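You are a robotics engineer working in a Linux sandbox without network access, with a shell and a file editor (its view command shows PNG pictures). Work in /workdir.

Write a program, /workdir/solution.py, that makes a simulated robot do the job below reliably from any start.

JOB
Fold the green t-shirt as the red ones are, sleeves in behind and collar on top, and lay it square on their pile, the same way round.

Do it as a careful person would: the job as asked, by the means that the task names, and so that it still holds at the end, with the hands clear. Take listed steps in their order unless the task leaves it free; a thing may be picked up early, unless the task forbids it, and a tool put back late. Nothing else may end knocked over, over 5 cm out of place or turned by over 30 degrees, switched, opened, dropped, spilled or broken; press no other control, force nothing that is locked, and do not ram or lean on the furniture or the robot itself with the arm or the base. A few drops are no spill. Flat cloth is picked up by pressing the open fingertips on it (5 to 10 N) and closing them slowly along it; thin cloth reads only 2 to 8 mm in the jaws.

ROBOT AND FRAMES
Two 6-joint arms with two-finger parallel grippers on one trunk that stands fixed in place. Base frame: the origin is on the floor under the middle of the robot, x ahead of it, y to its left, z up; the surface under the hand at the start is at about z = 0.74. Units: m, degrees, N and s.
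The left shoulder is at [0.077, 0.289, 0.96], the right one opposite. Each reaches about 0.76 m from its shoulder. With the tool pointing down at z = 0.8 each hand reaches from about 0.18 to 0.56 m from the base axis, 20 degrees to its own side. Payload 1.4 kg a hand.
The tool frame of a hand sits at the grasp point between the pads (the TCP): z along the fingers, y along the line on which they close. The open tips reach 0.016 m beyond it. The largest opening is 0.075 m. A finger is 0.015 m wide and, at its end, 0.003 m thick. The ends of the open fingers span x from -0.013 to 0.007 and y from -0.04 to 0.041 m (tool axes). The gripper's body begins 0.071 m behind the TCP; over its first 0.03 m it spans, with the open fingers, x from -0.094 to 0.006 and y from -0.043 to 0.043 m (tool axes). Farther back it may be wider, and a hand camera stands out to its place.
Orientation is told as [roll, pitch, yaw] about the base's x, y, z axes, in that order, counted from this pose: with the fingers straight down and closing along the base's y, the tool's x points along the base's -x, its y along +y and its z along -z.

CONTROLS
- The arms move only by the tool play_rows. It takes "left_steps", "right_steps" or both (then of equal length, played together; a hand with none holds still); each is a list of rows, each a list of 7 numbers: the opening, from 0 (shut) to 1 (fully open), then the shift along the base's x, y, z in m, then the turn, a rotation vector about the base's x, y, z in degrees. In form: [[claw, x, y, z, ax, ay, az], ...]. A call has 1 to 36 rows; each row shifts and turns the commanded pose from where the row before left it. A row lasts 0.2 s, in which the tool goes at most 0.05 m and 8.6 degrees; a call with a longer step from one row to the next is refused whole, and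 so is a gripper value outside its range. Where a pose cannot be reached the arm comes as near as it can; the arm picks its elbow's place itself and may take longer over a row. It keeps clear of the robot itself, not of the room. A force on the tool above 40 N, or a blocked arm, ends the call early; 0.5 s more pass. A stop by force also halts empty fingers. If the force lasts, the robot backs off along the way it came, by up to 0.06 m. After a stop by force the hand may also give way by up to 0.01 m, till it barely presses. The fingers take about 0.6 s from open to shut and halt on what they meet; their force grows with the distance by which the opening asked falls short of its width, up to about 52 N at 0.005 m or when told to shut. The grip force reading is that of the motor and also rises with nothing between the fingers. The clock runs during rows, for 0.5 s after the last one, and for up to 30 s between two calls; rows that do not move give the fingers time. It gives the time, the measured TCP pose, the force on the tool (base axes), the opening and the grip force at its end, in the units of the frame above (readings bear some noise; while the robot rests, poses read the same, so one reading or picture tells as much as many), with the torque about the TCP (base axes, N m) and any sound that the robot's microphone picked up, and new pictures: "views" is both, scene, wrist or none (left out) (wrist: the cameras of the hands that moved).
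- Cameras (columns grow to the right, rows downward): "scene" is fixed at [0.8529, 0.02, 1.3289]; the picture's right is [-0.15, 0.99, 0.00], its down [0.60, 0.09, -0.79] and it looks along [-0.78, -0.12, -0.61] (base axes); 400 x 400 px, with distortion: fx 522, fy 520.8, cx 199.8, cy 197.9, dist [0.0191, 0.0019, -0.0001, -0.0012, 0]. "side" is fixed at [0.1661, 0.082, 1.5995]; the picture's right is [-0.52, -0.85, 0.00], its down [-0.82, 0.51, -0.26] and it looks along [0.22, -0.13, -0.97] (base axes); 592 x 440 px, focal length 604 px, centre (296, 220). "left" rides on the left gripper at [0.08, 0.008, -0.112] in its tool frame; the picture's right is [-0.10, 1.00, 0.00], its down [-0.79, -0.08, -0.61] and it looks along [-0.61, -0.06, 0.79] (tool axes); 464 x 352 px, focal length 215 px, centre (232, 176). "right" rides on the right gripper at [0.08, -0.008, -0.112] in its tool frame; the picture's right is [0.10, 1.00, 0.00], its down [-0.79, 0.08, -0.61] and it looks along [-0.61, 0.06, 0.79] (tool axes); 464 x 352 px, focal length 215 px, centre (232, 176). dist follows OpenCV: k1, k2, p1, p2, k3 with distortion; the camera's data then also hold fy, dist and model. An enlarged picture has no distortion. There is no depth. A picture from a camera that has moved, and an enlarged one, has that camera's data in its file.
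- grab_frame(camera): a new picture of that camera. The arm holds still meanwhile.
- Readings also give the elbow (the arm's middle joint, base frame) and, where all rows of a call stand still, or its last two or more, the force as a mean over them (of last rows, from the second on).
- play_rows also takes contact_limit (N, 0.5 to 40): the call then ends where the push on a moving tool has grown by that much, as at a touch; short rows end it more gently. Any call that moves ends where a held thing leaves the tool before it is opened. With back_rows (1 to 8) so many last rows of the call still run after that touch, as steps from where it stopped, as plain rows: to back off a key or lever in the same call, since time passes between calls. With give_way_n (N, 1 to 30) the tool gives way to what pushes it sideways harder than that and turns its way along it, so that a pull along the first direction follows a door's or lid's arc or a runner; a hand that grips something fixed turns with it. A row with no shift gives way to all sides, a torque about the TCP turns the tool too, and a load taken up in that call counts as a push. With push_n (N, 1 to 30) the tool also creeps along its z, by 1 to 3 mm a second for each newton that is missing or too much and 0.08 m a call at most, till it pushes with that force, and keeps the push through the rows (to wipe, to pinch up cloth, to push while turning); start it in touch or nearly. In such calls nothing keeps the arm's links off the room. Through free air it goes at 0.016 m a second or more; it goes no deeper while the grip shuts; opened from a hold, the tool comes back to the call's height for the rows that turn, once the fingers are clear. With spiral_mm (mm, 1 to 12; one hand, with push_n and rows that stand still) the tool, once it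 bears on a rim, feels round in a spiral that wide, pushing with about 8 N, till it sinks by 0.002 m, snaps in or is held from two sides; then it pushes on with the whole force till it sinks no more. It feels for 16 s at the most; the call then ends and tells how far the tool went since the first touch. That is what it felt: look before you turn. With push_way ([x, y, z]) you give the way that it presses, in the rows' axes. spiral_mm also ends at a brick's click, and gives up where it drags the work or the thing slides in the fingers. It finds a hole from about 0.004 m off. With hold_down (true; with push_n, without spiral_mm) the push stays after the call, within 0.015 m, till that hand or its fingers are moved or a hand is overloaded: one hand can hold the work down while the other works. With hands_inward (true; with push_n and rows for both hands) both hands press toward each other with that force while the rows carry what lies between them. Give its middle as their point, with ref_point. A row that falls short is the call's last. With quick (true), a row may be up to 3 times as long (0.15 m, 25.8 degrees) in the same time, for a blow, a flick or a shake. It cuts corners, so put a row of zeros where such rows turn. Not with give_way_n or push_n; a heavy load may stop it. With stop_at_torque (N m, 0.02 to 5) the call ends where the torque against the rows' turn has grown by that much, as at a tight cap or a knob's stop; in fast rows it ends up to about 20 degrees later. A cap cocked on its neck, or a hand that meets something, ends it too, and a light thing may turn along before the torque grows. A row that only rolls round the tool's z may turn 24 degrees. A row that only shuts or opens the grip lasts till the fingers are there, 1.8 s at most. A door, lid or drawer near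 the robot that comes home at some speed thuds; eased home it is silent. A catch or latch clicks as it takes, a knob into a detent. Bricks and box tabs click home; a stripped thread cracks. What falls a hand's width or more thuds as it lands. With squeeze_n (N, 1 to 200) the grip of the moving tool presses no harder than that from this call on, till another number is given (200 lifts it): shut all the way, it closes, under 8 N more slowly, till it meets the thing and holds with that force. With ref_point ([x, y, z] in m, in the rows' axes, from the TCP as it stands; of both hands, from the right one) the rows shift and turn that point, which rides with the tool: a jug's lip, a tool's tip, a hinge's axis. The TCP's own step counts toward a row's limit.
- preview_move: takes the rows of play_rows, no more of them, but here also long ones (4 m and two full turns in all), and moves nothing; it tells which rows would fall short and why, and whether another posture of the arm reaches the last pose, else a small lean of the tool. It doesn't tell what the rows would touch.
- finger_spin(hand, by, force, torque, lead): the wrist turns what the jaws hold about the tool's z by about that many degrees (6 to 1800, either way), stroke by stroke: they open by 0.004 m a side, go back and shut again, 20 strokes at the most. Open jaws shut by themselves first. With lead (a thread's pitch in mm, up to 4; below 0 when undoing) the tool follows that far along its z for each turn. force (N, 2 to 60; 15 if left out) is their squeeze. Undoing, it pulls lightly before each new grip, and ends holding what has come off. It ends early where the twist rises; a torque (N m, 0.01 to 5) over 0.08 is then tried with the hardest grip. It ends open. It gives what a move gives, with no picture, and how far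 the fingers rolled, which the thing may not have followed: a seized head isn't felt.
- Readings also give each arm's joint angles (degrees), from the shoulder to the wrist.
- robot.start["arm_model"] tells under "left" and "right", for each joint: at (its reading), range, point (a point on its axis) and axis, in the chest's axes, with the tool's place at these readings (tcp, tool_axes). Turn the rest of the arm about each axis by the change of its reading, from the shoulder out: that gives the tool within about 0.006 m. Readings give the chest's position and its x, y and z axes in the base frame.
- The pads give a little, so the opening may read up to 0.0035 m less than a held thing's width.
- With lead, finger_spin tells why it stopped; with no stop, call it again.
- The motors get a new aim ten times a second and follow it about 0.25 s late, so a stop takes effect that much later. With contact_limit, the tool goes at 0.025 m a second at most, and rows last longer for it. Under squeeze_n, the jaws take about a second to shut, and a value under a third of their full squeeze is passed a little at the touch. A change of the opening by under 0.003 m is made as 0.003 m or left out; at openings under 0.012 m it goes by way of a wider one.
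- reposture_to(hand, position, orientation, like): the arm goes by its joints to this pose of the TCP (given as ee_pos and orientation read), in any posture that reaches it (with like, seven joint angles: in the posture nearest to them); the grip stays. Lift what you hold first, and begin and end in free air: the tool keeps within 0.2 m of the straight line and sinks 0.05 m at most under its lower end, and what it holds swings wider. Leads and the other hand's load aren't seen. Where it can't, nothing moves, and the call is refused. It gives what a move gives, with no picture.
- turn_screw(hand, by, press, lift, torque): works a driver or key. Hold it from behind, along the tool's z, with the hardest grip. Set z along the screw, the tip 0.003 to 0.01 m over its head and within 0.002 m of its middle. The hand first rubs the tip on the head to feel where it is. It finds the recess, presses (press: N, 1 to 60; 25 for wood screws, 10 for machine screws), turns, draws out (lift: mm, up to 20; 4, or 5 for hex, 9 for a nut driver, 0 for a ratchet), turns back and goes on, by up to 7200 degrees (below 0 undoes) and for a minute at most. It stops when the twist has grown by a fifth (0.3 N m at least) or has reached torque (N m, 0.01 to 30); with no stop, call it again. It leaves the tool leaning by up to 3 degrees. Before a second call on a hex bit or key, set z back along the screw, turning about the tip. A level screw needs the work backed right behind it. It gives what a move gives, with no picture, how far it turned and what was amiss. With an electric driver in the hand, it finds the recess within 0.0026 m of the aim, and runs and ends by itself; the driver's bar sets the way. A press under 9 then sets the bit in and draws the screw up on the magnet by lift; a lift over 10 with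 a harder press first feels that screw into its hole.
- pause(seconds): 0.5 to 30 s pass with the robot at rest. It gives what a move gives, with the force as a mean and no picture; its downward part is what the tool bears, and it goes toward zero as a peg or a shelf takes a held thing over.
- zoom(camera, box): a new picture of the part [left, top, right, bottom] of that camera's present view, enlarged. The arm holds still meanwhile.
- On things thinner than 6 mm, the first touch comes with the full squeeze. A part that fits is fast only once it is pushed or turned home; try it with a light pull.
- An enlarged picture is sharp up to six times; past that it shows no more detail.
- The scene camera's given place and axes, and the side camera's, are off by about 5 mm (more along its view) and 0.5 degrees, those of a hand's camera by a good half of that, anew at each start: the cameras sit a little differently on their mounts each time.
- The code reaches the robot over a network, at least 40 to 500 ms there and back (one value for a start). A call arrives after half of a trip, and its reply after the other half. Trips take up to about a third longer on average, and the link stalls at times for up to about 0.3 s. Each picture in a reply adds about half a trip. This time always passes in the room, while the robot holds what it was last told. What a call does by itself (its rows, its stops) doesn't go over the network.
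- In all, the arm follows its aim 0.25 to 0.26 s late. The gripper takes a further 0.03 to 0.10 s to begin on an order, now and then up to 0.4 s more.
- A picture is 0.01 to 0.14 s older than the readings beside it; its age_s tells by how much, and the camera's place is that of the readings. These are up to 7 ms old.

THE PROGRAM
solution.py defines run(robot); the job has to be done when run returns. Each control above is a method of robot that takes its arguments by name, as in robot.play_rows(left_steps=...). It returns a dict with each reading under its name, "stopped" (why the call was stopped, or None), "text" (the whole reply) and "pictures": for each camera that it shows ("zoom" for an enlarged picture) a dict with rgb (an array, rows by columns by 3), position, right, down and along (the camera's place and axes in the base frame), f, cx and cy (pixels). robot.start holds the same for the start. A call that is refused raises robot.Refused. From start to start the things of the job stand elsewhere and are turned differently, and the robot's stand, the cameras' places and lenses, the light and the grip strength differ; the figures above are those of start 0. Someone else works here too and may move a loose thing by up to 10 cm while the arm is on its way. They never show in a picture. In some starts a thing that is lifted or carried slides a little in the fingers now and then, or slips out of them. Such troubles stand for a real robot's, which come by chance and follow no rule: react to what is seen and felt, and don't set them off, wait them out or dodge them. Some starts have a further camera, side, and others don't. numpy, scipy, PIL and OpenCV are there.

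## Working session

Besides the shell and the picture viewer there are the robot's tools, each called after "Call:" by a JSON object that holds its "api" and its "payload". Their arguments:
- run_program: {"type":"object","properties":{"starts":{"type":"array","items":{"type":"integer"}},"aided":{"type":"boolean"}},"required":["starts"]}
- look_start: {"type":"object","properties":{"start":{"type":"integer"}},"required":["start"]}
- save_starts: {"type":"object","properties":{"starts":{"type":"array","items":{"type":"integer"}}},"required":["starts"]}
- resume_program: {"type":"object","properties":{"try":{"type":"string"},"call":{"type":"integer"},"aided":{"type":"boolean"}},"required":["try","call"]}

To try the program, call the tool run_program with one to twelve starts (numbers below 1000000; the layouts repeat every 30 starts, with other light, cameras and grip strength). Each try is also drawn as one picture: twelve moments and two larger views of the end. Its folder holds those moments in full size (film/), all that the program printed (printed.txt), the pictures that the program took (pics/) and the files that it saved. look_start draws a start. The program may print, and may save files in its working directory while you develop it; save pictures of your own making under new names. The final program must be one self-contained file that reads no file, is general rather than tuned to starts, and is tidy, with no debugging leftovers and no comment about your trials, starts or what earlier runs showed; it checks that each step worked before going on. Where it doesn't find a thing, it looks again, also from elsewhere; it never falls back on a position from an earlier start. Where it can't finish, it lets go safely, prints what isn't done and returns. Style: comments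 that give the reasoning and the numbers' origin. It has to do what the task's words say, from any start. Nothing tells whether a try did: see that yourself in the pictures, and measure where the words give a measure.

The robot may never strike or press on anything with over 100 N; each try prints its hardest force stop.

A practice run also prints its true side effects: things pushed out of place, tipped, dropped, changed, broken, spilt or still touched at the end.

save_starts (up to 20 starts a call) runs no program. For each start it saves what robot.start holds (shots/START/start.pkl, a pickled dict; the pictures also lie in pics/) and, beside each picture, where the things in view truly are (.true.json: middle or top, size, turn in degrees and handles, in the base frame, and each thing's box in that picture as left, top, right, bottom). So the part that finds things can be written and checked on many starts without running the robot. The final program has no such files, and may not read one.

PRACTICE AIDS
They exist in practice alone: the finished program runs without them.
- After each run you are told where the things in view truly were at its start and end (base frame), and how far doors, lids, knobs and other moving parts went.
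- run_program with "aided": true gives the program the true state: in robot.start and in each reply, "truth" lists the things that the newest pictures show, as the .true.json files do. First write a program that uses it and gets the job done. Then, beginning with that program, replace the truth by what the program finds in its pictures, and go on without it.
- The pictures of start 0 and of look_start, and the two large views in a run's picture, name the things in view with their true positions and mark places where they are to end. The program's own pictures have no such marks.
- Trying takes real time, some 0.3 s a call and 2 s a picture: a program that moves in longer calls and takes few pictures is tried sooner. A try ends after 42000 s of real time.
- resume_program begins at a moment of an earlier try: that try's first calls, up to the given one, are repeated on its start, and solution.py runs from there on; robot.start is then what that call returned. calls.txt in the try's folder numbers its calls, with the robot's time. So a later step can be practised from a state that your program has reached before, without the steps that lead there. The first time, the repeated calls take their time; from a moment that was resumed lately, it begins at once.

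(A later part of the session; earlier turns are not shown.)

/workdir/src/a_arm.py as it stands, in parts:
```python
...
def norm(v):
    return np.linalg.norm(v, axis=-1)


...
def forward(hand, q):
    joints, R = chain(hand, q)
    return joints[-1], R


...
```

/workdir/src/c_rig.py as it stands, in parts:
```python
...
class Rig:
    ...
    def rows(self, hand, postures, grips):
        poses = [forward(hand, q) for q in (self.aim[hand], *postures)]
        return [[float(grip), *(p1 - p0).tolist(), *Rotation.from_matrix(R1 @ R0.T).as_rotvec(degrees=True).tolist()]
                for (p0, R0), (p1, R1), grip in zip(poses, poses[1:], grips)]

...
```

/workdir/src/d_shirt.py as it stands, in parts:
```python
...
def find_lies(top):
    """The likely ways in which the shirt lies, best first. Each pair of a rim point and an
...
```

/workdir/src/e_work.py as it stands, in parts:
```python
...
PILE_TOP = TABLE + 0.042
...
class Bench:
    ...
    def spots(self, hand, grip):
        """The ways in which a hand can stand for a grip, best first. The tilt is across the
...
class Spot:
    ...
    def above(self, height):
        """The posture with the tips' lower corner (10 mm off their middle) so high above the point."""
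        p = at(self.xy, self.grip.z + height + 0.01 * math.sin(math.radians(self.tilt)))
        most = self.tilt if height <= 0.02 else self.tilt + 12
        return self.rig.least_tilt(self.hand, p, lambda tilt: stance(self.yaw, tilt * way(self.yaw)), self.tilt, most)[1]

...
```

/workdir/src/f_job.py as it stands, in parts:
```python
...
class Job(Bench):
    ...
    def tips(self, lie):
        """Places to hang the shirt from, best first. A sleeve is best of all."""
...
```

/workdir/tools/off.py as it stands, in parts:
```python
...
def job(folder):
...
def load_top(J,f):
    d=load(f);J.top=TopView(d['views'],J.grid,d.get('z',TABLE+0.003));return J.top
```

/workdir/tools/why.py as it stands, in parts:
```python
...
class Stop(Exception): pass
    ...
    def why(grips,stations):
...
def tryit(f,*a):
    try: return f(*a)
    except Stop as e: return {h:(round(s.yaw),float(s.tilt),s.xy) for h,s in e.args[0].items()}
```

```bash
cd /workdir; cat src/a_arm.py; cat src/d_see.py; cat src/d_shirt.py
```

```text
import itertools
import math
import re
from contextlib import suppress

import cv2
import numpy as np
from scipy.ndimage import gaussian_filter1d
from scipy.spatial.transform import Rotation

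TABLE = 0.74        # height of the table top, as the task gives it
HANDS = ("left", "right")
SIDE = {"left": 1, "right": -1}
OTHER = {"left": "right", "right": "left"}


class Trouble(Exception):
    """A step did not work; the text says which."""


class Miss(Trouble):
    """The cloth was not taken up. It lies as it did, and the hands are above it."""


# ---------------------------------------------------------------- geometry

def rx(deg):
    c, s = math.cos(math.radians(deg)), math.sin(math.radians(deg))
    return np.array([[1, 0, 0], [0, c, -s], [0, s, c]])


def ry(deg):
    c, s = math.cos(math.radians(deg)), math.sin(math.radians(deg))
    return np.array([[c, 0, s], [0, 1, 0], [-s, 0, c]])


def rz(deg):
    c, s = math.cos(math.radians(deg)), math.sin(math.radians(deg))
    return np.array([[c, -s, 0], [s, c, 0], [0, 0, 1]])


def turned(points, deg):
    """Points in the plane, turned about the origin."""
    return np.asarray(points, float) @ rz(deg)[:2, :2].T


def heading(v):
    return math.degrees(math.atan2(v[1], v[0]))


def way(deg):
    return turned([1, 0], deg)


def wrap(deg, period=360):
    return (deg + period / 2) % period - period / 2


def norm(v):
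    return np.linalg.norm(v, axis=-1)


def unit(v):
    return v / (norm(v)[..., None] + 1e-12)


def at(xy, z):
    return np.array([xy[0], xy[1], z])


# ---------------------------------------------------------------- the arms
# Link sizes and joint ranges are those of robot.start["arm_model"], with its
# empty third joint left out. Both arms are alike but for the joints' signs.

LOW = np.array([-148, -88, 2, -88, 2, -118])
HIGH = np.array([173, 118, 175, 88, 178, 118])
UPPER_ARM = 0.264
FOREARM = np.array([0.245, 0, 0.06])
WRIST = 0.074
TOOL = np.array([0.044, 0, 0.1663])     # from the wrist's centre to the TCP
FLANGE = np.array([[0, 0, 1], [0, 1, 0], [-1, 0, 0]])
TIP = np.array([-0.003, 0, 0.016])      # from the TCP to the middle of the fingertips
CAMERA = np.array([0.08, 0, -0.112])    # from the TCP to the hand's camera
DOWN = np.diag([-1, 1, -1])             # tool axes with the fingers straight down
SHOULDER = {hand: np.array([0.06, 0.3 * SIDE[hand], 0.96]) for hand in HANDS}


def chain(hand, q):
    """Shoulder, elbow, both wrist joints and TCP, and the tool's axes."""
    R = rz(-SIDE[hand] * q[0])
    shoulder = SHOULDER[hand] + 0.02 * R[:, 0]
    R = R @ ry(q[1])
    elbow = shoulder + UPPER_ARM * R[:, 2]
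    R = R @ ry(q[2] - 90)
    wrist = elbow + R @ FOREARM
    R = R @ ry(q[3])
    centre = wrist + WRIST * R[:, 0]
    R = R @ rz(SIDE[hand] * (q[4] - 90)) @ rx(-SIDE[hand] * q[5]) @ FLANGE
    return np.array([shoulder, elbow, wrist, centre, centre + R @ TOOL]), R


def forward(hand, q):
    joints, R = chain(hand, q)
    return joints[-1], R


def inverse(hand, p, R):
    """Joint angles (elbow up) for a tool pose; None where the arm is too short."""
    w = p - R @ TOOL - SHOULDER[hand]
    azimuth = heading(w)
    M = rz(-azimuth) @ R @ FLANGE.T
    pitch = (math.atan2(-M[2, 0], M[0, 0]) + math.pi / 2) % math.tau - math.pi / 2
    out = math.hypot(w[0], w[1]) - 0.02 - WRIST * math.cos(pitch)
    up = w[2] + WRIST * math.sin(pitch)
    d, fore = math.hypot(out, up), math.hypot(*FOREARM)
    if not 0.03 < d < UPPER_ARM + fore:
        return None
    lift = math.atan2(out, up) - math.acos((UPPER_ARM**2 + d * d - fore**2) / (2 * UPPER_ARM * d))
    bend = math.acos((d * d - UPPER_ARM**2 - fore**2) / (2 * UPPER_ARM * fore))
    bend += math.atan2(FOREARM[2], FOREARM[0])
    s = SIDE[hand]
    return np.degrees([-s * math.radians(azimuth), lift, bend, pitch - lift - bend + math.pi / 2,
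                       math.pi / 2 + s * math.asin(max(-1, min(1, M[1, 0]))),
                       -s * math.atan2(-M[1, 2], M[1, 1])])


def lever(hand, q):
    """How hard the arm's own weight turns each joint, about 1 at full stretch."""
    (shoulder, elbow, wrist, _, tcp), R = chain(hand, q)
    out = rz(-SIDE[hand] * q[0])[:, 0]
    mass = tcp - R @ [0.044, 0, 0.09]
    return np.array([0, (mass + 0.5 * elbow - 1.5 * shoulder) @ out / 0.5, (mass - elbow) @ out / 0.3,
                     (mass - wrist) @ out / 0.15, math.cos(math.radians(q[4])), 0])


# Balls (tool axes, radius) round the fingers, the housing and the camera.
GRIPPER_BALLS = np.array([
    [0, 0, 0.01, 0.02], [0, 0.035, -0.045, 0.018], [0, -0.035, -0.045, 0.018], [-0.044, 0, -0.11, 0.054],
    [-0.005, 0.045, -0.09, 0.02], [-0.005, -0.045, -0.09, 0.02], [-0.085, 0.045, -0.095, 0.011],
    [-0.085, -0.045, -0.095, 0.011], [0.085, 0, -0.12, 0.025]])


def body(hand, q):
    """Balls (centres, radii) that cover the gripper, the wrist, the arm back to
    the shoulder and, last, the motor that stands out from the wrist."""
    (shoulder, elbow, wrist, centre, tcp), R = chain(hand, q)
    motor = centre + 0.065 * rz(-SIDE[hand] * q[0]) @ ry(q[1] + q[2] + q[3] - 90)[:, 2]
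    arm = [centre, *np.linspace(wrist, elbow, 5), *np.linspace(elbow, shoulder, 5)[1:], motor]
    return np.vstack([tcp + GRIPPER_BALLS[:, :3] @ R.T, arm]), np.r_[GRIPPER_BALLS[:, 3], [0.06] * 10, 0.028]


def gap(postures):
    """The least distance between the two arms."""
    (a, a_radii), (b, b_radii) = (body(hand, postures[hand]) for hand in HANDS)
    return (norm(a[:, None] - b) - a_radii[:, None] - b_radii).min()


def strain(hand, q, force):
    """How far beyond q the motors must aim for the fingertips to push with `force`.
    The joints are springs: 80 N m a radian in the arm, 10 in the wrist."""
    def tip(q):
        p, R = forward(hand, q)
        return p + R @ TIP
    travel = np.array([tip(q + step) - tip(q) for step in np.eye(6) * 0.01]) / math.radians(0.01)
    return np.degrees(travel @ force / [80, 80, 80, 10, 10, 10])


# ---------------------------------------------------------------- seeing

def disc(radius):
    return cv2.getStructuringElement(cv2.MORPH_ELLIPSE, (2 * round(radius) + 1,) * 2)


def colours(view):
    """Green cloth, red cloth, wood and white print. The bounds lie midway between the
    log green/red of red cloth (-0.9), of wood (-0.25) and of green cloth (0.4)."""
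    green_red, green_blue, light = chroma(view.rgb)
    green = (green_red > 0.05) & (green_blue > 0.16)
    red = (green_red < -0.58) & (green_blue < 0.25)
    wood = (green_red > -0.55) & (green_red <= 0.05) & (green_blue > 0.24) & (light > 3.6)
    white = (green_red > -0.3) & (green_blue < 0.16) & (light > 4.6)
    return np.dstack([green, red, wood, white]).astype(np.float32)


def patch(mask, grid, gap):
    """The largest piece of a mask, with gaps and holes (the print) closed."""
    mask = cv2.morphologyEx(mask.astype(np.uint8), cv2.MORPH_OPEN, disc(1))
    mask = cv2.morphologyEx(mask, cv2.MORPH_CLOSE, disc(gap / 2 / grid.step))
    contours, _ = cv2.findContours(mask, cv2.RETR_EXTERNAL, cv2.CHAIN_APPROX_NONE)
    if not contours:
        return mask > 0, np.zeros((0, 2))
    contour = max(contours, key=cv2.contourArea)
    return cv2.fillPoly(np.zeros_like(mask), [contour], 1) > 0, grid.to_xy(contour[:, 0])


def even_outline(outline, step=0.005):
    """An outline smoothed and in even steps, with its outward normals."""
    closed = np.vstack([outline, outline[:1]])
    along = np.r_[0, np.cumsum(norm(np.diff(closed, axis=0)))]
    stops = np.arange(0, along[-1], step)
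    points = gaussian_filter1d(np.c_[[np.interp(stops, along, x) for x in closed.T]].T, 0.8, axis=0, mode="wrap")
    normals = turned(unit(np.roll(points, -2, 0) - np.roll(points, 2, 0)), 90)
    return points, normals * np.sign(((points - points.mean(0)) * normals).sum())


class TopView:
    """Several pictures laid onto one level plane. Steep and near ones count most, as they
    misplace raised cloth least. Colours that are none of the known ones don't count."""

    def __init__(self, views, grid, z=TABLE + 0.003, slant=1.7):
        self.views, self.grid, self.z = views, grid, z
        votes, total = np.zeros(grid.shape + (4,), np.float32), np.zeros(grid.shape, np.float32)
        for view in views:
            weight = view.sees(grid, slant, z) / ((0.2 + view.slant(grid)**2) * (view.C[2] - z))**2
            votes += view.warp(colours(view), grid, z) * weight[..., None]
            total += weight
        known = votes[..., :3].sum(2)
        self.seen = total > 0
        self.green, self.red, self.wood = np.moveaxis(votes[..., :3] > 0.5 * known[..., None] + 1e-6, -1, 0)
        self.white = votes[..., 3] > 0.5 * total + 1e-6
        amid = cv2.morphologyEx(self.green.astype(np.uint8), cv2.MORPH_CLOSE, disc(0.03 / grid.step)) > 0
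        # Round the thick edge of the folded shirt the print runs out of sight, and leaves wide gaps.
        self.shirt, self.outline = patch(self.green | self.white & amid, grid, 0.045 if z > TABLE + 0.01 else 0.008)
        self.area = self.shirt.sum() * grid.step**2
        self.printed = (cv2.erode(self.shirt.astype(np.uint8), disc(0.012 / grid.step)) > 0) & (self.white | self.wood)
        self.rim, self.normals = even_outline(self.outline) if self.area > 0.001 else np.zeros((2, 0, 2))

    def unseen(self):
        """Points just outside the shirt's outline that no picture shows."""
        beyond = self.rim + 0.012 * self.normals
        return beyond[~self.grid.look_up(self.seen, beyond)]

    def inward(self, tip):
        """The direction from a point of the outline into the cloth, and how much of the
        ground round that point is cloth: a half at an edge, a quarter at a corner."""
        cloth = self.grid.xy[self.shirt]
        near = cloth[norm(cloth - tip) < 0.045]
        return unit(near.mean(0) - tip), len(near) * self.grid.step**2 / (math.pi * 0.045**2)

    def creases(self, box):
        """The area of sharp dark lines inside the outline and the box, where one layer ends on another."""
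        grid = Grid((self.rim.min(0) + self.rim.max(0)) / 2, np.ptp(self.rim, axis=0).max() / 2, 0.001)
        view = max(self.views, key=lambda v: (v.sees(grid, 1.7, self.z) / ((0.2 + v.slant(grid)**2) * (v.C[2] - self.z))**2).mean())
        green = (view.warp(colours(view)[..., 0], grid, self.z) > 0.9) & view.sees(grid, 3, self.z)
        light = view.warp(chroma(view.rgb)[2], grid, self.z)
        dark = cv2.morphologyEx(np.where(green, light, np.median(light[green])), cv2.MORPH_BLACKHAT, disc(10)) > 0.3
        plain = cv2.erode(grid.fill(self.outline), disc(10), borderValue=0) & cv2.erode(green.astype(np.uint8), disc(3))
        return (dark * plain * grid.fill(box.corners())).sum() * grid.step**2

    def drift(self, view, xy):
        """How far from here a close view shows the cloth round xy, and what share
        of that neighbourhood still differs once this shift is allowed for."""
        near, wide = Grid(xy, 0.07, 0.002), Grid(xy, 0.11, 0.002)
        green, red, wood, _ = np.moveaxis(view.warp(colours(view), near, self.z), -1, 0)
        heed = view.sees(near, 2, self.z) * np.exp(-(norm(near.xy - xy) / 0.045)**2)
        heed = heed / (heed.sum() + 1)
        expected = cv2.GaussianBlur(self.grid.look_up(self.shirt, wide.xy).astype(np.float32), (0, 0), 1)
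        differs = (heed * green).sum() + cv2.matchTemplate(expected, np.float32(heed * (red + wood - green)), cv2.TM_CCORR)
        shifts = Grid((0, 0), 0.04, 0.002).to_xy(np.dstack(np.meshgrid(np.arange(41), np.arange(41)))) * -1
        best = np.unravel_index((differs + 0.8 * norm(shifts)).argmin(), differs.shape)
        return shifts[best], differs[best]


class Box:
    """A rectangle on the table; `size` is along `yaw` and across it."""

    def __init__(self, centre, yaw, size):
        self.centre, self.yaw, self.size = np.asarray(centre, float), yaw, np.asarray(size, float)

    def local(self, xy):
        return turned(np.asarray(xy)[..., :2] - self.centre, -self.yaw)

    def world(self, uv):
        return turned(uv, self.yaw) + self.centre

    def depth(self, xy):
        """How far inside the points lie; below 0 outside."""
        return (self.size / 2 - np.abs(self.local(xy))).min(-1)

    def corners(self):
        return self.world(np.array([[1, 1], [1, -1], [-1, -1], [-1, 1]]) * self.size / 2)


def area(box, step=0.06):
    """Points all over a Box."""
    u, v = (np.linspace(-side / 2, side / 2, int(side / step) + 2) for side in box.size)
    return box.world(np.dstack(np.meshgrid(u, v)).reshape(-1, 2))


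def best_run(values):
    """First and last-plus-one index of the stretch with the greatest sum, and that sum."""
    total = np.r_[0, np.cumsum(values)]
    gain = total - np.minimum.accumulate(total)
    end = int(gain.argmax())
    return int(total[:end + 1].argmin()), end, gain[end]


def find_table(views):
    """The rectangle on which nearly all views agree to see wood or cloth. The floor has
    a like colour, but lies lower, so that the views disagree about it."""
    grid = Grid((0.5, 0), 1.1, 0.008)
    votes, total = np.zeros(grid.shape, np.float32), np.zeros(grid.shape, np.float32)
    for view in views:
        seen = view.sees(grid, 3)
        votes += view.warp(colours(view)[..., :3].sum(2), grid) * seen
        total += seen
    score = cv2.morphologyEx(votes / (total + 0.01), cv2.MORPH_CLOSE, disc(3)) - 0.85
    middle, found = (np.array(grid.shape) - 1) / 2, []
    for yaw in range(-45, 45):
        upright = cv2.warpAffine(score, cv2.getRotationMatrix2D(middle, -yaw, 1), grid.shape, borderValue=-1)
        left, right, _ = best_run(np.maximum(upright, -0.03).sum(0))
        for _ in range(2):
            top, bottom, _ = best_run(upright[:, left:right].sum(1))
            left, right, gain = best_run(upright[top:bottom].sum(0))
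        centre = (middle - np.array([top + bottom - 1, left + right - 1]) / 2) * grid.step
        found.append((gain, yaw, centre, np.array([bottom - top, right - left]) * grid.step))
    _, yaw, centre, size = max(found, key=lambda fit: fit[0])
    return Box(grid.to_xy(middle) + turned(centre, yaw), yaw, size)


def find_pile(views, grid, z):
    """The red pile as a Box whose yaw points to the collars, or None."""
    top = TopView(views, grid, z, 2.5)
    mask, outline = patch(top.red, grid, 0.03)
    if mask.sum() * grid.step**2 < 0.02:
        return None
    _, size, angle = cv2.minAreaRect(outline.astype(np.float32))
    pile = Box(outline.mean(0), angle + 90 * (size[1] > size[0]), (0, 0))
    # The outermost hundredth on each side is left out, as rounded corners and fringes lie there.
    low, high = np.percentile(pile.local(grid.xy[mask]), [1, 99], axis=0)
    pile = Box(pile.world((low + high) / 2), pile.yaw, (high - low) / 0.98)
    # The print is on the chest, below the collar, and runs on round the fold.
    printed = pile.local(grid.xy[(pile.depth(grid.xy) > 0.012) & mask & ~top.red])
    if len(printed) and printed[:, 0].mean() > 0:
        pile.yaw += 180
    pile.yaw = wrap(pile.yaw)
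    return pile


# ---------------------------------------------------------------- the shirt's shape
# The flat shirt, as measured in top views: u runs from the hem to the collar, v to the side.

HEM_CORNER = np.array([0, 0.152])
ARMPIT = np.array([0.252, 0.155])
CUFF = np.array([0.25, 0.198])
SLEEVE_TIP = np.array([0.335, 0.236])
SHOULDER_SEAM = np.array([0.392, 0.13])
COLLAR_TIP = np.array([0.428, 0.048])
NECK = np.array([0.412, 0])
PRINT = np.array([0.25, 0])
HALF_OUTLINE = [("hem", np.zeros(2)), ("side", HEM_CORNER), ("sleeve", ARMPIT), ("sleeve", CUFF), ("sleeve", SLEEVE_TIP),
                ("shoulder", SHOULDER_SEAM), ("neck", COLLAR_TIP), (None, NECK)]
FLAT = np.array([p for _, p in HALF_OUTLINE] + [p * [1, -1] for _, p in HALF_OUTLINE[-2:0:-1]])


def flat_rim():
    """Points 1 cm apart round the flat shirt, their outward normals and what they belong to."""
    points, normals, parts = [], [], []
    for side in (1, -1):
        for (part, a), (_, b) in zip(HALF_OUTLINE, HALF_OUTLINE[1:]):
            count = round(norm(b - a) / 0.01)
            points += [(a + (b - a) * (k + 0.5) / count) * [1, side] for k in range(count)]
            normals += [turned(unit(b - a), 90) * [1, side]] * count
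            parts += [part + "+-"[side < 0]] * count
    return np.array(points), np.array(normals), np.array(parts)


RIM, RIM_NORMALS, RIM_PARTS = flat_rim()


class Lie(Box):
    """A way in which the flat shirt may lie, fitted to as much of an outline as it explains.
    With `about`, a place on the shirt, only the rim near that place counts."""

    def __init__(self, centre, yaw, top, about=None):
        super().__init__(centre, yaw, (0, 0))
        self.top = top
        heed = np.ones(len(RIM)) if about is None else np.exp(-(norm(RIM - about) / 0.13)**2)
        for slack in (0.028, 0.021, 0.017, 0.014, 0.014, 0.014):
            rim, out = self.world(RIM), turned(RIM_NORMALS, self.yaw)
            apart = norm(rim[:, None] - top.rim) + 0.04 * (1 - out @ top.normals.T)
            self.fits = np.exp(-(apart.min(1) / slack)**2)
            pivot = heed @ rim / heed.sum()
            slopes = np.c_[out, (turned(rim - pivot, 90) * out).sum(1)]
            misses = ((top.rim[apart.argmin(1)] - rim) * out).sum(1)
            step = np.linalg.solve(slopes.T @ (slopes * (heed * self.fits)[:, None]) + np.diag([0.3, 0.3, 0.01]),
                                   slopes.T @ (misses * heed * self.fits))
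            self.centre = pivot + step[:2] + turned(self.centre - pivot, math.degrees(step[2]))
            self.yaw = wrap(self.yaw + math.degrees(step[2]))
        self.share = heed @ self.fits / heed.sum()
        # The length of rim that is found, less a charge for cloth outside the shirt's shape.
        beyond = (top.shirt & (top.grid.fill(self.world(FLAT)) == 0)).sum() * top.grid.step**2
        self.merit = 0.01 * self.fits.sum() - 12 * beyond

    def near(self, place):
        """The fit round one place. A pleat across the chest brings the two ends up to 9 cm closer."""
        slides = np.array([0, 0.03, 0.06, 0.09]) * np.sign(PRINT[0] - place[0])
        return max((Lie(self.world([slide, 0]), self.yaw, self.top, place) for slide in slides), key=lambda fit: fit.share)

    def shows(self, *parts):
        """How much of these parts' rim is found in the outline, from 0 to 1."""
        return self.fits[np.isin(RIM_PARTS, parts)].mean()

    def corner(self, place, outward, within):
        """The outline's outermost point near a corner of the shirt, or None."""
        rim = self.local(self.top.rim)
        near = np.flatnonzero(norm(rim - place) < within)
        return self.top.rim[near[(rim[near] @ outward).argmax()]] if len(near) else None

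    def hem_corner(self, side):
        return self.corner(HEM_CORNER * [1, side], [-1, 0.6 * side], 0.09)

    def sleeve_tip(self, side):
        return self.corner(SLEEVE_TIP * [1, side], [0.5, side], 0.1)

    def print_shows(self):
        """The area of print on the chest."""
        return (np.abs(self.local(self.top.grid.xy[self.top.printed]) - PRINT) < 0.11).all(1).sum() * self.top.grid.step**2


def find_lies(top):
    """The likely ways in which the shirt lies, best first. Each pair of a rim point and an
    outline point that face the same way votes for a place; the best are then refined."""
    points, normals = top.rim, top.normals
    corner, found = points.mean(0) - 0.6, []
    for yaw in range(0, 360, 6):
        i, j = np.nonzero(turned(RIM_NORMALS, yaw) @ normals.T > 0.94)
        cells = ((points[j] - turned(RIM[i], yaw) - corner) / 0.008).astype(int).clip(0, 149)
        votes = np.bincount(cells[:, 0] * 150 + cells[:, 1], minlength=150**2).reshape(150, 150)
        votes = cv2.GaussianBlur(votes.astype(np.float32), (0, 0), 1)
        found.append((votes.max(), corner + 0.008 * (np.array(divmod(votes.argmax(), 150)) + 0.5), yaw))
    peaks = [fit for k, fit in enumerate(found) if fit[0] >= max(found[k - 1][0], found[(k + 1) % 60][0])]
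    lies = [Lie(centre, yaw, top) for _, centre, yaw in sorted(peaks, key=lambda fit: -fit[0])[:10]]
    return sorted(lies, key=lambda lie: -lie.merit)
```

```bash
cd /workdir; ls runs/024_start112 | head -80; ls runs/024_start112/film; cat runs/024_start112/calls.txt | sed -n 90,98p | cut -c1-400; sed -n '/^100 /,/^140 /p' runs/024_start112/log.txt | grep -v 'grab_frame' | cut -c1-260 | head -50; grep -n '^   T' runs/024_start112/log.txt | head -8 | cut -c1-400
```

```text
calls.txt
film
film.png
log.txt
pics
printed.txt
s_190_fold_scene.jpg
s_191_fold_side.jpg
s_192_fold_left.jpg
s_193_fold_right.jpg
s_207_fold_scene.jpg
s_208_fold_side.jpg
s_209_fold_left.jpg
s_210_fold_right.jpg
s_225_tow_side.jpg
s_226_tow_right.jpg
solution.py
tr_079_room.pkl
tr_088_after_start.pkl
tr_091_hover.pkl
tr_103_after_spread.pkl
tr_106_hover.pkl
tr_111_after_spread.pkl
tr_114_hover.pkl
tr_123_trail.pkl
tr_126_hover.pkl
tr_138_after_spread.pkl
tr_143_hover.pkl
tr_153_after_side.pkl
tr_158_hover.pkl
tr_168_after_side.pkl
tr_173_hover.pkl
tr_183_after_over.pkl
tr_188_hover.pkl
tr_200_after_strip.pkl
tr_205_hover.pkl
tr_217_after_half.pkl
tr_220_pile.pkl
tr_223_hover.pkl
tr_234_after_pile.pkl
tr_234_pile.pkl
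00_0s.png
01_18s.png
02_35s.png
03_59s.png
04_77s.png
05_95s.png
06_117s.png
07_140s.png
08_169s.png
09_215s.png
10_237s.png
11_270s.png
90 71.2 s grab_frame
91 71.5 s grab_frame
92 75.3 s play_rows
93 77.5 s play_rows
94 80.2 s play_rows
95 81.5 s play_rows
96 83.0 s play_rows
97 84.3 s reposture_to
98 85.7 s reposture_to
   # after_spread 2 0.0264
   # lie 0.21 50 0.026
104 [92.2|406] play_rows l8:[0.246 0.452 1.039] F[3.5, 3.4, 4.9] w0.0303 r8:[ 0.507 -0.005  0.839] F[3.9, 3.5, 0.7] w0.0295
   # hover {'right': (array([0.028, 0.026]), np.float64(0.05216431901274021))} {'right': array([ 0.003,  0.002, -0.003])}
   # MISS the cloth isn't where it was seen
107 [95.0|412] play_rows l7:[0.426 0.214 1.242] F[-0.2, 1.5, 1.0] w0.0303 r7:[ 0.434 -0.216  1.226] F[-1.1, 1.4, -2.3] w0.0295
   # after_spread 2 0.0264
   # lie 0.2 140 0.026
112 [99.2|428] play_rows l9:[0.243 0.45  1.038] F[-0.9, 1.4, 1.2] w0.0303 r9:[ 0.506 -0.005  0.837] F[-11.9, -7.9, -1.9] w0.0375
   T {'own_corners': [[0.395, 0.06, 0.742], [0.497, 0.005, 0.741], [0.468, -0.002, 0.769], [0.36, 0.034, 0.753]], 'neck': [0.445, 0.012, 0.742], 'top_z': 0.823}
   T {'own_corners': [[0.395, 0.06, 0.742], [0.497, 0.005, 0.741], [0.468, -0.002, 0.769], [0.36, 0.034, 0.752]], 'neck': [0.445, 0.012, 0.742], 'top_z': 0.823}
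   # hover {'right': (array([0.014, 0.02 ]), np.float64(0.06083922235416317))} {'right': array([ 0.003, -0.001, -0.001])}
115 [103.6|528] play_rows r15:[0.523 0.017 0.762] F[1.6, 0.7, 10.2] w0.0042
   T {'own_corners': [[0.395, 0.06, 0.742], [0.497, 0.004, 0.741], [0.475, -0.001, 0.756], [0.36, 0.034, 0.753]], 'neck': [0.446, 0.012, 0.742], 'top_z': 0.816}
   # pinched {'right': (array([0.523, 0.025, 0.751]), array([0.523, 0.021]), 56, 23.0, 0.0042)}
116 [106.1|587] play_rows r9:[0.517 0.1   1.244] F[-3.2, -3.5, -5.6] w0.004
   T {'own_corners': [[0.598, 0.191, 0.777], [0.49, 0.098, 0.903], [0.514, 0.095, 1.198], [0.538, 0.085, 0.891]], 'neck': [0.515, 0.089, 1.148], 'top_z': 1.263}
117 [109.1|644] play_rows r11:[ 0.305 -0.272  0.853] F[5.5, 2.6, -0.2] w0.004
   T {'own_corners': [[0.443, 0.033, 0.742], [0.401, -0.098, 0.742], [0.276, -0.296, 0.834], [0.489, -0.093, 0.747]], 'neck': [0.364, -0.275, 0.768], 'top_z': 0.858}
118 [111.2|692] play_rows l7:[0.436 0.052 1.191] F[-5.8, 1.3, -6.3] w0.0303
   T {'own_corners': [[0.443, 0.033, 0.742], [0.401, -0.098, 0.742], [0.274, -0.297, 0.833], [0.489, -0.093, 0.747]], 'neck': [0.364, -0.275, 0.768], 'top_z': 0.858}
121 [113.2|739] play_rows l3:[0.554 0.106 1.127] F[-1.9, 0.1, -1.7] w0.0303
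   # trail 2 0.0314
124 [116.9|822] play_rows l11:[0.451 0.033 0.838] F[-8.8, 6.6, 0.0] w0.0303
   # hover {'left': (array([-0., -0.]), np.float64(0.03345167080042488))} {'left': array([-0.   ,  0.002, -0.003])}
127 [121.3|921] play_rows l15:[0.453 0.032 0.758] F[0.4, 0.0, 9.6] w0.0033
   T {'own_corners': [[0.451, 0.03, 0.74], [0.401, -0.098, 0.742], [0.274, -0.297, 0.833], [0.49, -0.092, 0.747]], 'neck': [0.364, -0.275, 0.768], 'top_z': 0.858}
   # pinched {'left': (array([0.452, 0.031, 0.743]), array([0.451, 0.034]), -121, 0.0, 0.0033)}
128 [124.1|985] play_rows l10:[0.644 0.194 1.119] F[7.5, -0.7, 5.1] w0.003 r10:[ 0.65  -0.19   1.106] F[2.8, 0.7, 2.5] w0.004
   T {'own_corners': [[0.657, 0.185, 1.088], [0.673, 0.075, 0.906], [0.647, -0.216, 1.075], [0.739, 0.005, 0.83]], 'neck': [0.687, -0.18, 1.005], 'top_z': 1.113}
   # stretch 0.376 0.369 [0.003, 0.004]
129 [125.1|1011] play_rows l1:[0.646 0.208 1.118] F[-2.7, 0.1, -3.1] w0.003 r1:[ 0.652 -0.201  1.098] F[14.1, 4.7, 5.7] w0.004
   T {'own_corners': [[0.658, 0.196, 1.088], [0.646, 0.081, 0.907], [0.646, -0.222, 1.065], [0.706, 0.015, 0.825]], 'neck': [0.683, -0.182, 0.997], 'top_z': 1.106}
   # stretch 0.406 0.395 [0.003, 0.004]
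130 [126.0|1034] play_rows l1:[0.645 0.221 1.122] F[4.4, -2.0, 0.5] w0.003 r1:[ 0.653 -0.214  1.1  ] F[-5.4, -0.2, -4.1] w0.004
   T {'own_corners': [[0.658, 0.208, 1.092], [0.66, 0.077, 0.925], [0.65, -0.23, 1.068], [0.694, 0.018, 0.841]], 'neck': [0.68, -0.189, 1.001], 'top_z': 1.112}
   # stretch 0.436 0.421 [0.003, 0.004]
131 [126.9|1053] play_rows l1:[0.645 0.229 1.113] F[-3.0, -2.4, -3.2] w0.003 r1:[ 0.653 -0.222  1.105] F[-8.3, 0.4, -4.7] w0.004
   T {'own_corners': [[0.658, 0.215, 1.082], [0.663, 0.07, 0.928], [0.653, -0.234, 1.076], [0.685, 0.012, 0.845]], 'neck': [0.678, -0.195, 1.007], 'top_z': 1.113}
   # stretch 0.466 0.437 [0.003, 0.004]
132 [130.2|1124] play_rows l13:[0.271 0.209 0.761] F[2.8, -1.7, -1.3] w0.0029 r13:[ 0.292 -0.213  0.764] F[5.3, 0.5, 6.7] w0.004
   T {'own_corners': [[0.288, 0.225, 0.742], [0.42, 0.061, 0.754], [0.276, -0.231, 0.745], [0.536, 0.022, 0.75]], 'neck': [0.393, -0.197, 0.745], 'top_z': 0.773}
133 [132.4|1168] play_rows l7:[0.252 0.214 0.87 ] F[0.1, 0.0, -4.6] w0.0298 r7:[ 0.262 -0.225  0.87 ] F[-0.7, 1.0, -3.2] w0.037
   T {'own_corners': [[0.292, 0.212, 0.742], [0.418, 0.046, 0.753], [0.247, -0.23, 0.747], [0.529, 0.004, 0.75]], 'neck': [0.374, -0.208, 0.742], 'top_z': 0.785}
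134 [135.3|1172] play_rows l11:[0.426 0.212 1.238] F[-1.9, -2.4, -2.7] w0.0298 r11:[ 0.302 -0.101  1.184] F[1.2, -0.7, -2.5] w0.0301
   # after_spread 2 0.0776
   # lie 0.69 -57 0.078
   # turn_over? 0.004 [0.47, 0.88] 0.358 {'left': array([0.262, 0.196]), 'right': array([ 0.43, -0.12])}
   # side 0.34 [0.281 0.226] [ 0.504 -0.   ] 0.325
   # lane [0.27 0.  ] 0 0.48
1:   T {'own_corners': [[0.398, 0.045, 0.742], [0.38, 0.007, 0.742], [0.391, -0.104, 0.741], [0.351, 0.042, 0.751]], 'neck': [0.405, 0.05, 0.743], 'top_z': 0.816}
105:   T {'own_corners': [[0.399, 0.045, 0.742], [0.38, 0.007, 0.742], [0.394, -0.102, 0.741], [0.351, 0.042, 0.751]], 'neck': [0.408, 0.044, 0.743], 'top_z': 0.816}
108:   T {'own_corners': [[0.4, 0.054, 0.75], [0.495, 0.005, 0.762], [0.465, -0.017, 0.952], [0.36, 0.034, 0.752]], 'neck': [0.458, 0.026, 0.803], 'top_z': 1.023}
111:   T {'own_corners': [[0.395, 0.06, 0.742], [0.496, 0.005, 0.741], [0.458, -0.009, 0.787], [0.36, 0.034, 0.753]], 'neck': [0.445, 0.012, 0.742], 'top_z': 0.846}
113:   T {'own_corners': [[0.395, 0.06, 0.742], [0.497, 0.005, 0.741], [0.469, -0.002, 0.77], [0.36, 0.034, 0.753]], 'neck': [0.445, 0.012, 0.742], 'top_z': 0.825}
115:   T {'own_corners': [[0.395, 0.06, 0.742], [0.497, 0.005, 0.741], [0.468, -0.002, 0.77], [0.36, 0.034, 0.753]], 'neck': [0.445, 0.012, 0.742], 'top_z': 0.825}
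140:   T {'own_corners': [[0.395, 0.06, 0.742], [0.497, 0.005, 0.741], [0.468, -0.002, 0.769], [0.36, 0.034, 0.753]], 'neck': [0.445, 0.012, 0.742], 'top_z': 0.823}
142:   T {'own_corners': [[0.395, 0.06, 0.742], [0.497, 0.005, 0.741], [0.468, -0.002, 0.769], [0.36, 0.034, 0.752]], 'neck': [0.445, 0.012, 0.742], 'top_z': 0.823}
```

```bash
cd /workdir; grep -h "STOPPED" runs/0{12,13,14,15,16,17,18,19,20,21,22,23,24}_start*/log.txt | grep -o "stopped in row.*" | sed 's/(the readings.*//' | sed 's/row [0-9]*//' | sort | uniq -c | sort -rn | head -40; grep -l "force on the tool passed" runs/0{18,19,20,21,23,24}_start*/log.txt
```

```text
      6 stopped in  (right hand): the held thing left the tool; the commanded pose is now the measured one STOPPED
      6 stopped in  (left hand): the held thing left the tool; the commanded pose is now the measured one STOPPED
      2 stopped in  (right hand): the force on the tool passed its limit at 40 N 
      2 stopped in  (right hand): the arm was blocked; the commanded pose is now the measured one STOPPED
      1 stopped in  (right hand): the force on the tool passed its limit at 91 N 
      1 stopped in  (right hand): the force on the tool passed its limit at 54 N 
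      1 stopped in  (right hand): the force on the tool passed its limit at 51 N 
      1 stopped in  (right hand): the force on the tool passed its limit at 106 N 
      1 stopped in  (right hand): the arm was blocked (forearm on something outside); the commanded pose is now the measured one STOPPED
runs/019_start9/log.txt
runs/024_start112/log.txtgrep: runs/022_start*/log.txt: No such file or directory
```

View /workdir/runs/024_start112/film/04_77s.png

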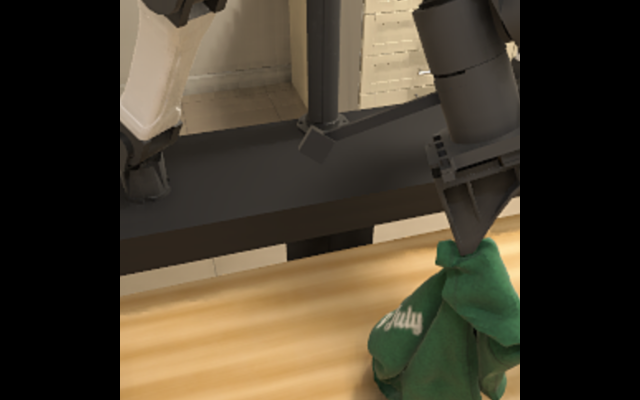

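```bash
cd /workdir; cat runs/024_start112/printed.txt | head -20; grep -n "91 N" -A1 runs/024_start112/log.txt | cut -c1-900; grep -B6 -A3 "force on the tool passed" runs/019_start9/log.txt | cut -c1-300; sed -n '/^38[4-9] /,/^395 /p' runs/024_start117/log.txt | grep -v grab_frame | cut -c1-600
```

```text
107:93 [77.5|245] play_rows r10:[ 0.448 -0.028  1.022] F[-6.1, -4.4, -4.0] w0.003 |!! stopped in row 7 (right hand): the force on the tool passed its limit at 91 N (the readings are from after the stop); the commanded pose is now the measured one STOPPED
108-   T {'own_corners': [[0.4, 0.054, 0.75], [0.495, 0.005, 0.762], [0.465, -0.017, 0.952], [0.36, 0.034, 0.752]], 'neck': [0.458, 0.026, 0.803], 'top_z': 1.023}
   # hover {'right': (array([0.002, 0.006]), np.float64(0.03512796816063157))} {'right': array([-0.002,  0.   , -0.002])}
59 [55.0|160] play_rows r15:[ 0.343 -0.128  0.759] F[1.0, -0.4, 11.9] w0.003
   T {'own_corners': [[0.377, 0.053, 0.742], [0.357, 0.016, 0.742], [0.366, -0.095, 0.741], [0.329, 0.051, 0.751]], 'neck': [0.386, 0.052, 0.743], 'lies_open': 0.23, 'top_z': 0.816}
   # pinched {'right': (array([ 0.346, -0.133,  0.745]), array([ 0.342, -0.135]), 67, 0.0, 0.003)}
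60 [57.6|232] play_rows r10:[0.5   0.101 1.272] F[4.8, 6.5, 5.2] w0.0029
   T {'own_corners': [[0.549, 0.13, 0.869], [0.558, 0.076, 1.023], [0.544, 0.109, 1.209], [0.449, 0.16, 0.883]], 'neck': [0.554, 0.146, 1.069], 'lies_open': 0.11, 'top_z': 1.279}
61 [59.5|277] play_rows r11:[0.451 0.002 1.045] F[-2.2, -2.4, -2.8] w0.0029 |!! stopped in row 7 (right hand): the force on the tool passed its limit at 40 N (the readings are from after the stop); the commanded pose is now the measured one STOPPED
   T {'own_corners': [[0.534, 0.08, 0.743], [0.46, -0.044, 0.784], [0.466, -0.013, 0.964], [0.425, 0.113, 0.741]], 'neck': [0.483, 0.026, 0.823], 'lies_open': 0.14, 'top_z': 1.042}
   # TROUBLE an arm was held up on its way
62 [0.0|283] grab_frame
384 [561.7|4768] play_rows l15:[ 0.285 -0.293  0.767] F[4.3, -7.4, 6.7] w0.0027 r15:[ 0.451 -0.28   0.76 ] F[0.0, -0.8, 7.9] w0.0027
   T {'own_corners': [[0.317, 0.122, 0.745], [0.425, 0.113, 0.767], [0.358, -0.204, 0.768], [0.422, -0.192, 0.748]], 'neck': [0.362, -0.294, 0.743], 'top_z': 0.77}
   # pinched {'left': (array([ 0.281, -0.294,  0.749]), array([ 0.278, -0.294]), -103, 39.0, 0.0027), 'right': (array([ 0.443, -0.265,  0.743]), array([ 0.452, -0.266]), 92, 30.0, 0.0027)}
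385 [565.8|4809] play_rows l16:[0.278 0.007 0.805] F[0.8, -1.8, 1.2] w0.0027 r16:[0.438 0.01  0.812] F[-4.5, -3.7, 1.4] w0.0025
   T {'own_corners': [[0.317, 0.122, 0.745], [0.423, 0.113, 0.767], [0.388, -0.037, 0.745], [0.409, -0.009, 0.756]], 'neck': [0.351, -0.007, 0.782], 'top_z': 0.805}
   # folded {'left': (array([0.274, 0.006, 0.791]), array([0.275, 0.018, 0.785]), 0.0027), 'right': (array([0.435, 0.009, 0.787]), array([0.441, 0.01 , 0.785]), 0.0025)}
   T {'own_corners': [[0.317, 0.122, 0.745], [0.424, 0.113, 0.768], [0.388, -0.037, 0.745], [0.409, -0.009, 0.756]], 'neck': [0.351, -0.007, 0.782], 'top_z': 0.805}
   T {'own_corners': [[0.317, 0.122, 0.745], [0.424, 0.113, 0.768], [0.388, -0.037, 0.745], [0.409, -0.009, 0.756]], 'neck': [0.351, -0.006, 0.781], 'top_z': 0.805}
390 [570.3|4857] play_rows l7:[0.271 0.042 0.91 ] F[-1.2, -0.1, -3.5] w0.0336 r7:[0.441 0.041 0.919] F[-3.1, -2.4, -2.3] w0.0335
   T {'own_corners': [[0.317, 0.122, 0.746], [0.422, 0.114, 0.766], [0.389, -0.037, 0.745], [0.41, -0.01, 0.757]], 'neck': [0.355, 0.006, 0.768], 'top_z': 0.806}
391 [572.0|4861] play_rows l12:[0.284 0.043 0.932] F[-1.4, 0.9, -0.9] w0.0295 r12:[ 0.426 -0.016  1.074] F[9.1, 5.3, 5.8] w0.0295 |!! left hand out of reach, approached as far as the arm can: row 3 (row 3: the arm would meet the other arm; short by 0.018 m and 11.0 degrees)
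   # TROUBLE an arm was held up on its way
392 [573.5|4863] play_rows l3:[0.282 0.044 0.934] F[-0.7, 0.8, 0.2] w0.0447 r3:[ 0.427 -0.015  1.083] F[-6.0, -5.3, -5.6] w0.0445
393 [574.9|4865] play_rows l3:[0.283 0.044 0.934] F[-0.5, 0.9, -2.0] w0.0447 r3:[ 0.427 -0.016  1.083] F[-2.5, -1.3, -1.9] w0.0445
394 [576.5|4866] reposture_to
   # reset right [ 0.3  0.2 -0.3  0.1  0.1 -0.3]
395 [578.2|4868] reposture_to
```

```bash
cd /workdir; cat tools/off.py; cat tools/why.py | head -40; cat /tmp/t53.py
```

```text
# offline Job from a run folder (no robot): job(folder), job.load_top(trace)
exec(open('/workdir/tools/tops.py').read().split("if __name__")[0])
class Still:
    def __init__(s):
        s.start={'pictures':{h:{'position':np.zeros(3)} for h in HANDS}}
        for h in HANDS: s.start[h+'_joint angles']=np.insert(PARKED,2,0);s.start[h+'_gripper_width']=0
def job(folder):
    d=load(glob.glob(folder+'/tr_*_room.pkl')[0])
    J=Job(Still());J.look_round=lambda:0;J.touch_table=lambda h:0;rig=J.rig;rig.calibration.x=d['x'];rig.shift={h:rig.calibration.shift(h) for h in HANDS}
    J.table,J.pile=d['table'],d['pile']
    for k in range(4):
        normal = way(J.table.yaw + 90 * k);point = J.table.centre - normal * J.table.size[k % 2] / 2
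        if min((SHOULDER[hand][:2] - point) @ normal for hand in HANDS) > 0.2: rig.walls.append((point, normal))
    J.grid=Grid((0.45, -0.1), (0.45, 0.85), 0.003);J.room_views=d['views'];J.lay_out()
    return J
def load_top(J,f):
    d=load(f);J.top=TopView(d['views'],J.grid,d.get('z',TABLE+0.003));return J.top
# offline: why a plan fails.  J=job(folder); explain(J) patches J.plan/J.pinch
exec(open('/workdir/tools/off.py').read())
class Stop(Exception): pass
def stop(spots): raise Stop(spots)
def explain(J,quiet=False):
    J.misses=0;J.rig.block=J.pile,PILE_TOP;J.pinch=stop;plan=J.plan
    def why(grips,stations):
        r=plan(grips,stations)
        if r or quiet: return r
        out='   fail '
        ok={}
        for h,g in grips.items():
            sp=J.spots(h,g);out+=f'{h} {g.xy} depth {J.table.depth(g.xy):.3f} spots {len(sp)} '
            if sp:
                rt=J.route(sp[0],stations[h]);out+=''.join('X' if q is None else '.' for q in rt)+' '
                ok[h]=[(s,[s.above(HOVER),s.above(0),*J.route(s,stations[h])]) for s in sp[:14] if all(q is not None for q in J.route(s,stations[h]))]
        if len(ok)==2 and all(ok.values()):
            gs=[([gap({'left':a,'right':b}) for a,b in zip(ra,rb)],sa.yaw,sb.yaw,sa.tilt,sb.tilt) for (sa,ra),(sb,rb) in itertools.product(ok['left'],ok['right'])]
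            best=max(gs,key=lambda g:min(g[0]));out+=f'gaps {np.array(best[0])} {np.array(best[1:]).round()}'
        print(out)
    J.plan=why;return J
def tryit(f,*a):
    try: return f(*a)
    except Stop as e: return {h:(round(s.yaw),float(s.tilt),s.xy) for h,s in e.args[0].items()}
exec(open('/workdir/tools/tops.py').read().split("if __name__")[0])
ims=[];names=[]
for s in sys.argv[2:]:
    fs=sorted(glob.glob(f'/workdir/runs/{sys.argv[1]}_start{s}/tr_*_after_strip.pkl'))
    if not fs: continue
    f=fs[0];d=load(f);o=d['outline'];c=np.array([o[:,0].mean(),o[:,1].min()+0.125]);g=Grid(c,(0.11,0.135),0.0006)
    im=mosaic(d['views'],g,d['z']+0.004).astype(float);m=np.median(im[...,1]);im=np.clip((im/m*0.55)**1.2*300,0,255).astype(np.uint8)
    for p in d['truth']['own_corners'][2:]: cv2.drawMarker(im,tuple(np.round(g.to_px(np.array(p[:2]))).astype(int).tolist()),(0,255,255),0,8,1)
    ims.append(im);names.append(f"{s} z{d['truth']['top_z']}")
sheet(ims,'/workdir/v/a.png',4,375,names)
```

```bash
cd /workdir; cat > /tmp/t60.py <<'E'
exec(open('/workdir/tools/why.py').read())
f='/workdir/runs/024_start112'
J=job(f);load_top(J,f+'/tr_088_after_start.pkl');J.history=['start'];J.misses=0;J.rig.block=J.pile,PILE_TOP
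rig=J.rig
def pinch(spots):
    for h,s in spots.items(): rig.aim[h]=s.above(0);print(h,s.xy,s.yaw,s.tilt)
J.pinch=pinch
def jac(h,q):
    p0,R0=forward(h,q);M=[]
    for st in np.eye(6)*0.01:
        p,R=forward(h,q+st);M.append(np.r_[p-p0,Rotation.from_matrix(R@R0.T).as_rotvec()]/math.radians(0.01))
    return np.array(M).T
def play(post,grips=None):
    for h,qs in post.items():
        for q,row in zip(qs,rig.rows(h,qs,[0]*len(qs))):
            A=np.linalg.inv(jac(h,q).T)[:3]
            print(q.round(0),forward(h,q)[0],'row',np.round(norm(np.array(row[1:4])),3),np.round(norm(np.array(row[4:])),1),'N/Nm',norm(A.T).round(1))
        rig.aim[h]=qs[-1]
    print()
rig.play=play
def look(*a,**k): raise Stop({})
J.look=look
tryit(J.spread,J.tips(find_lies(J.top)[0]))
E
python3 /tmp/t60.py; python3 /tmp/t53.py 024 113 96 90 104 97 92 112 103 117 109 101
```

```text
right [ 0.371 -0.148] 71.79335052941713 0
[ 30.  34.  98.  49.  90. -44.] [ 0.376 -0.15   0.818] row 0.063 0.0 N/Nm [2.6 3.8 5.8 4.  0.1 2.6]
[ 32.  32.  89.  56.  90. -42.] [ 0.399 -0.126  0.864] row 0.057 4.7 N/Nm [2.5 3.9 6.3 4.1 0.1 2.5]
[ 34.  33.  78.  61.  90. -40.] [ 0.424 -0.094  0.911] row 0.062 6.5 N/Nm [2.4 4.2 7.3 4.4 0.4 2.3]
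[ 36.  33.  66.  65.  91. -38.] [ 0.439 -0.064  0.963] row 0.062 6.7 N/Nm [2.3 4.8 8.8 5.  0.6 2.2]
[ 38.  33.  54.  70.  91. -36.] [ 0.445 -0.038  1.02 ] row 0.062 6.9 N/Nm [ 2.3  5.9 11.3  6.1  0.9  2.1]
[ 39.  32.  48.  66.  91. -35.] [ 0.46  -0.008  1.063] row 0.055 10.7 N/Nm [ 2.3  6.7 13.2  7.1  1.3  1.9]
[ 41.  31.  48.  53.  91. -34.] [0.488 0.028 1.1  ] row 0.059 14.1 N/Nm [ 2.3  6.7 13.2  7.   1.7  1.5]
[ 42.  30.  48.  41.  92. -34.] [0.507 0.059 1.148] row 0.06 13.7 N/Nm [ 2.2  6.7 13.1  7.   2.   1.1]
[ 43.  29.  48.  28.  92. -33.] [0.517 0.083 1.202] row 0.06 13.4 N/Nm [ 2.2  6.7 13.1  7.   2.2  0.6]
[ 44.  28.  48.  16.  92. -32.] [0.518 0.099 1.26 ] row 0.06 13.1 N/Nm [ 2.3  6.7 13.   7.   2.3  0.1]

[ 43.  28.  48.  28.  92. -32.] [0.511 0.084 1.207] row 0.055 12.8 N/Nm [ 2.3  6.6 13.   7.   2.2  0.6]
[ 43.  28.  49.  41.  92. -33.] [0.495 0.061 1.16 ] row 0.055 12.8 N/Nm [ 2.3  6.6 12.9  6.9  2.   1.1]
[ 42.  31.  48.  51.  92. -33.] [0.486 0.041 1.109] row 0.055 12.0 N/Nm [ 2.3  6.8 13.3  7.1  1.7  1.5]
[ 41.  34.  47.  62.  91. -34.] [0.47  0.016 1.063] row 0.055 12.7 N/Nm [ 2.2  7.  13.7  7.3  1.4  1.8]
[ 39.  37.  48.  70.  91. -35.] [ 0.453 -0.016  1.022] row 0.055 12.3 N/Nm [ 2.2  6.7 13.1  7.   0.9  2. ]
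[ 37.  38.  51.  78.  90. -37.] [ 0.433 -0.054  0.986] row 0.055 12.4 N/Nm [ 2.2  6.2 12.   6.5  0.5  2.2]
[ 34.  38.  59.  82.  90. -39.] [ 0.41  -0.094  0.959] row 0.054 11.0 N/Nm [ 2.3  5.4 10.1  5.6  0.1  2.3]
[ 31.  29.  80.  72.  90. -43.] [ 0.388 -0.14   0.93 ] row 0.058 2.1 N/Nm [2.5 4.1 7.1 4.3 0.  2.5]
[ 27.  21.  98.  64.  90. -46.] [ 0.357 -0.181  0.903] row 0.058 1.7 N/Nm [2.8 3.8 5.8 4.  0.1 2.8]
[ 21.  14. 112.  56.  90. -53.] [ 0.335 -0.23   0.878] row 0.059 0.2 N/Nm [3.2 3.8 5.1 4.  0.1 3.2]
[ 15.   8. 126.  48.  90. -58.] [ 0.303 -0.271  0.853] row 0.059 0.2 N/Nm [3.7 4.1 4.7 4.3 0.1 3.7]
```

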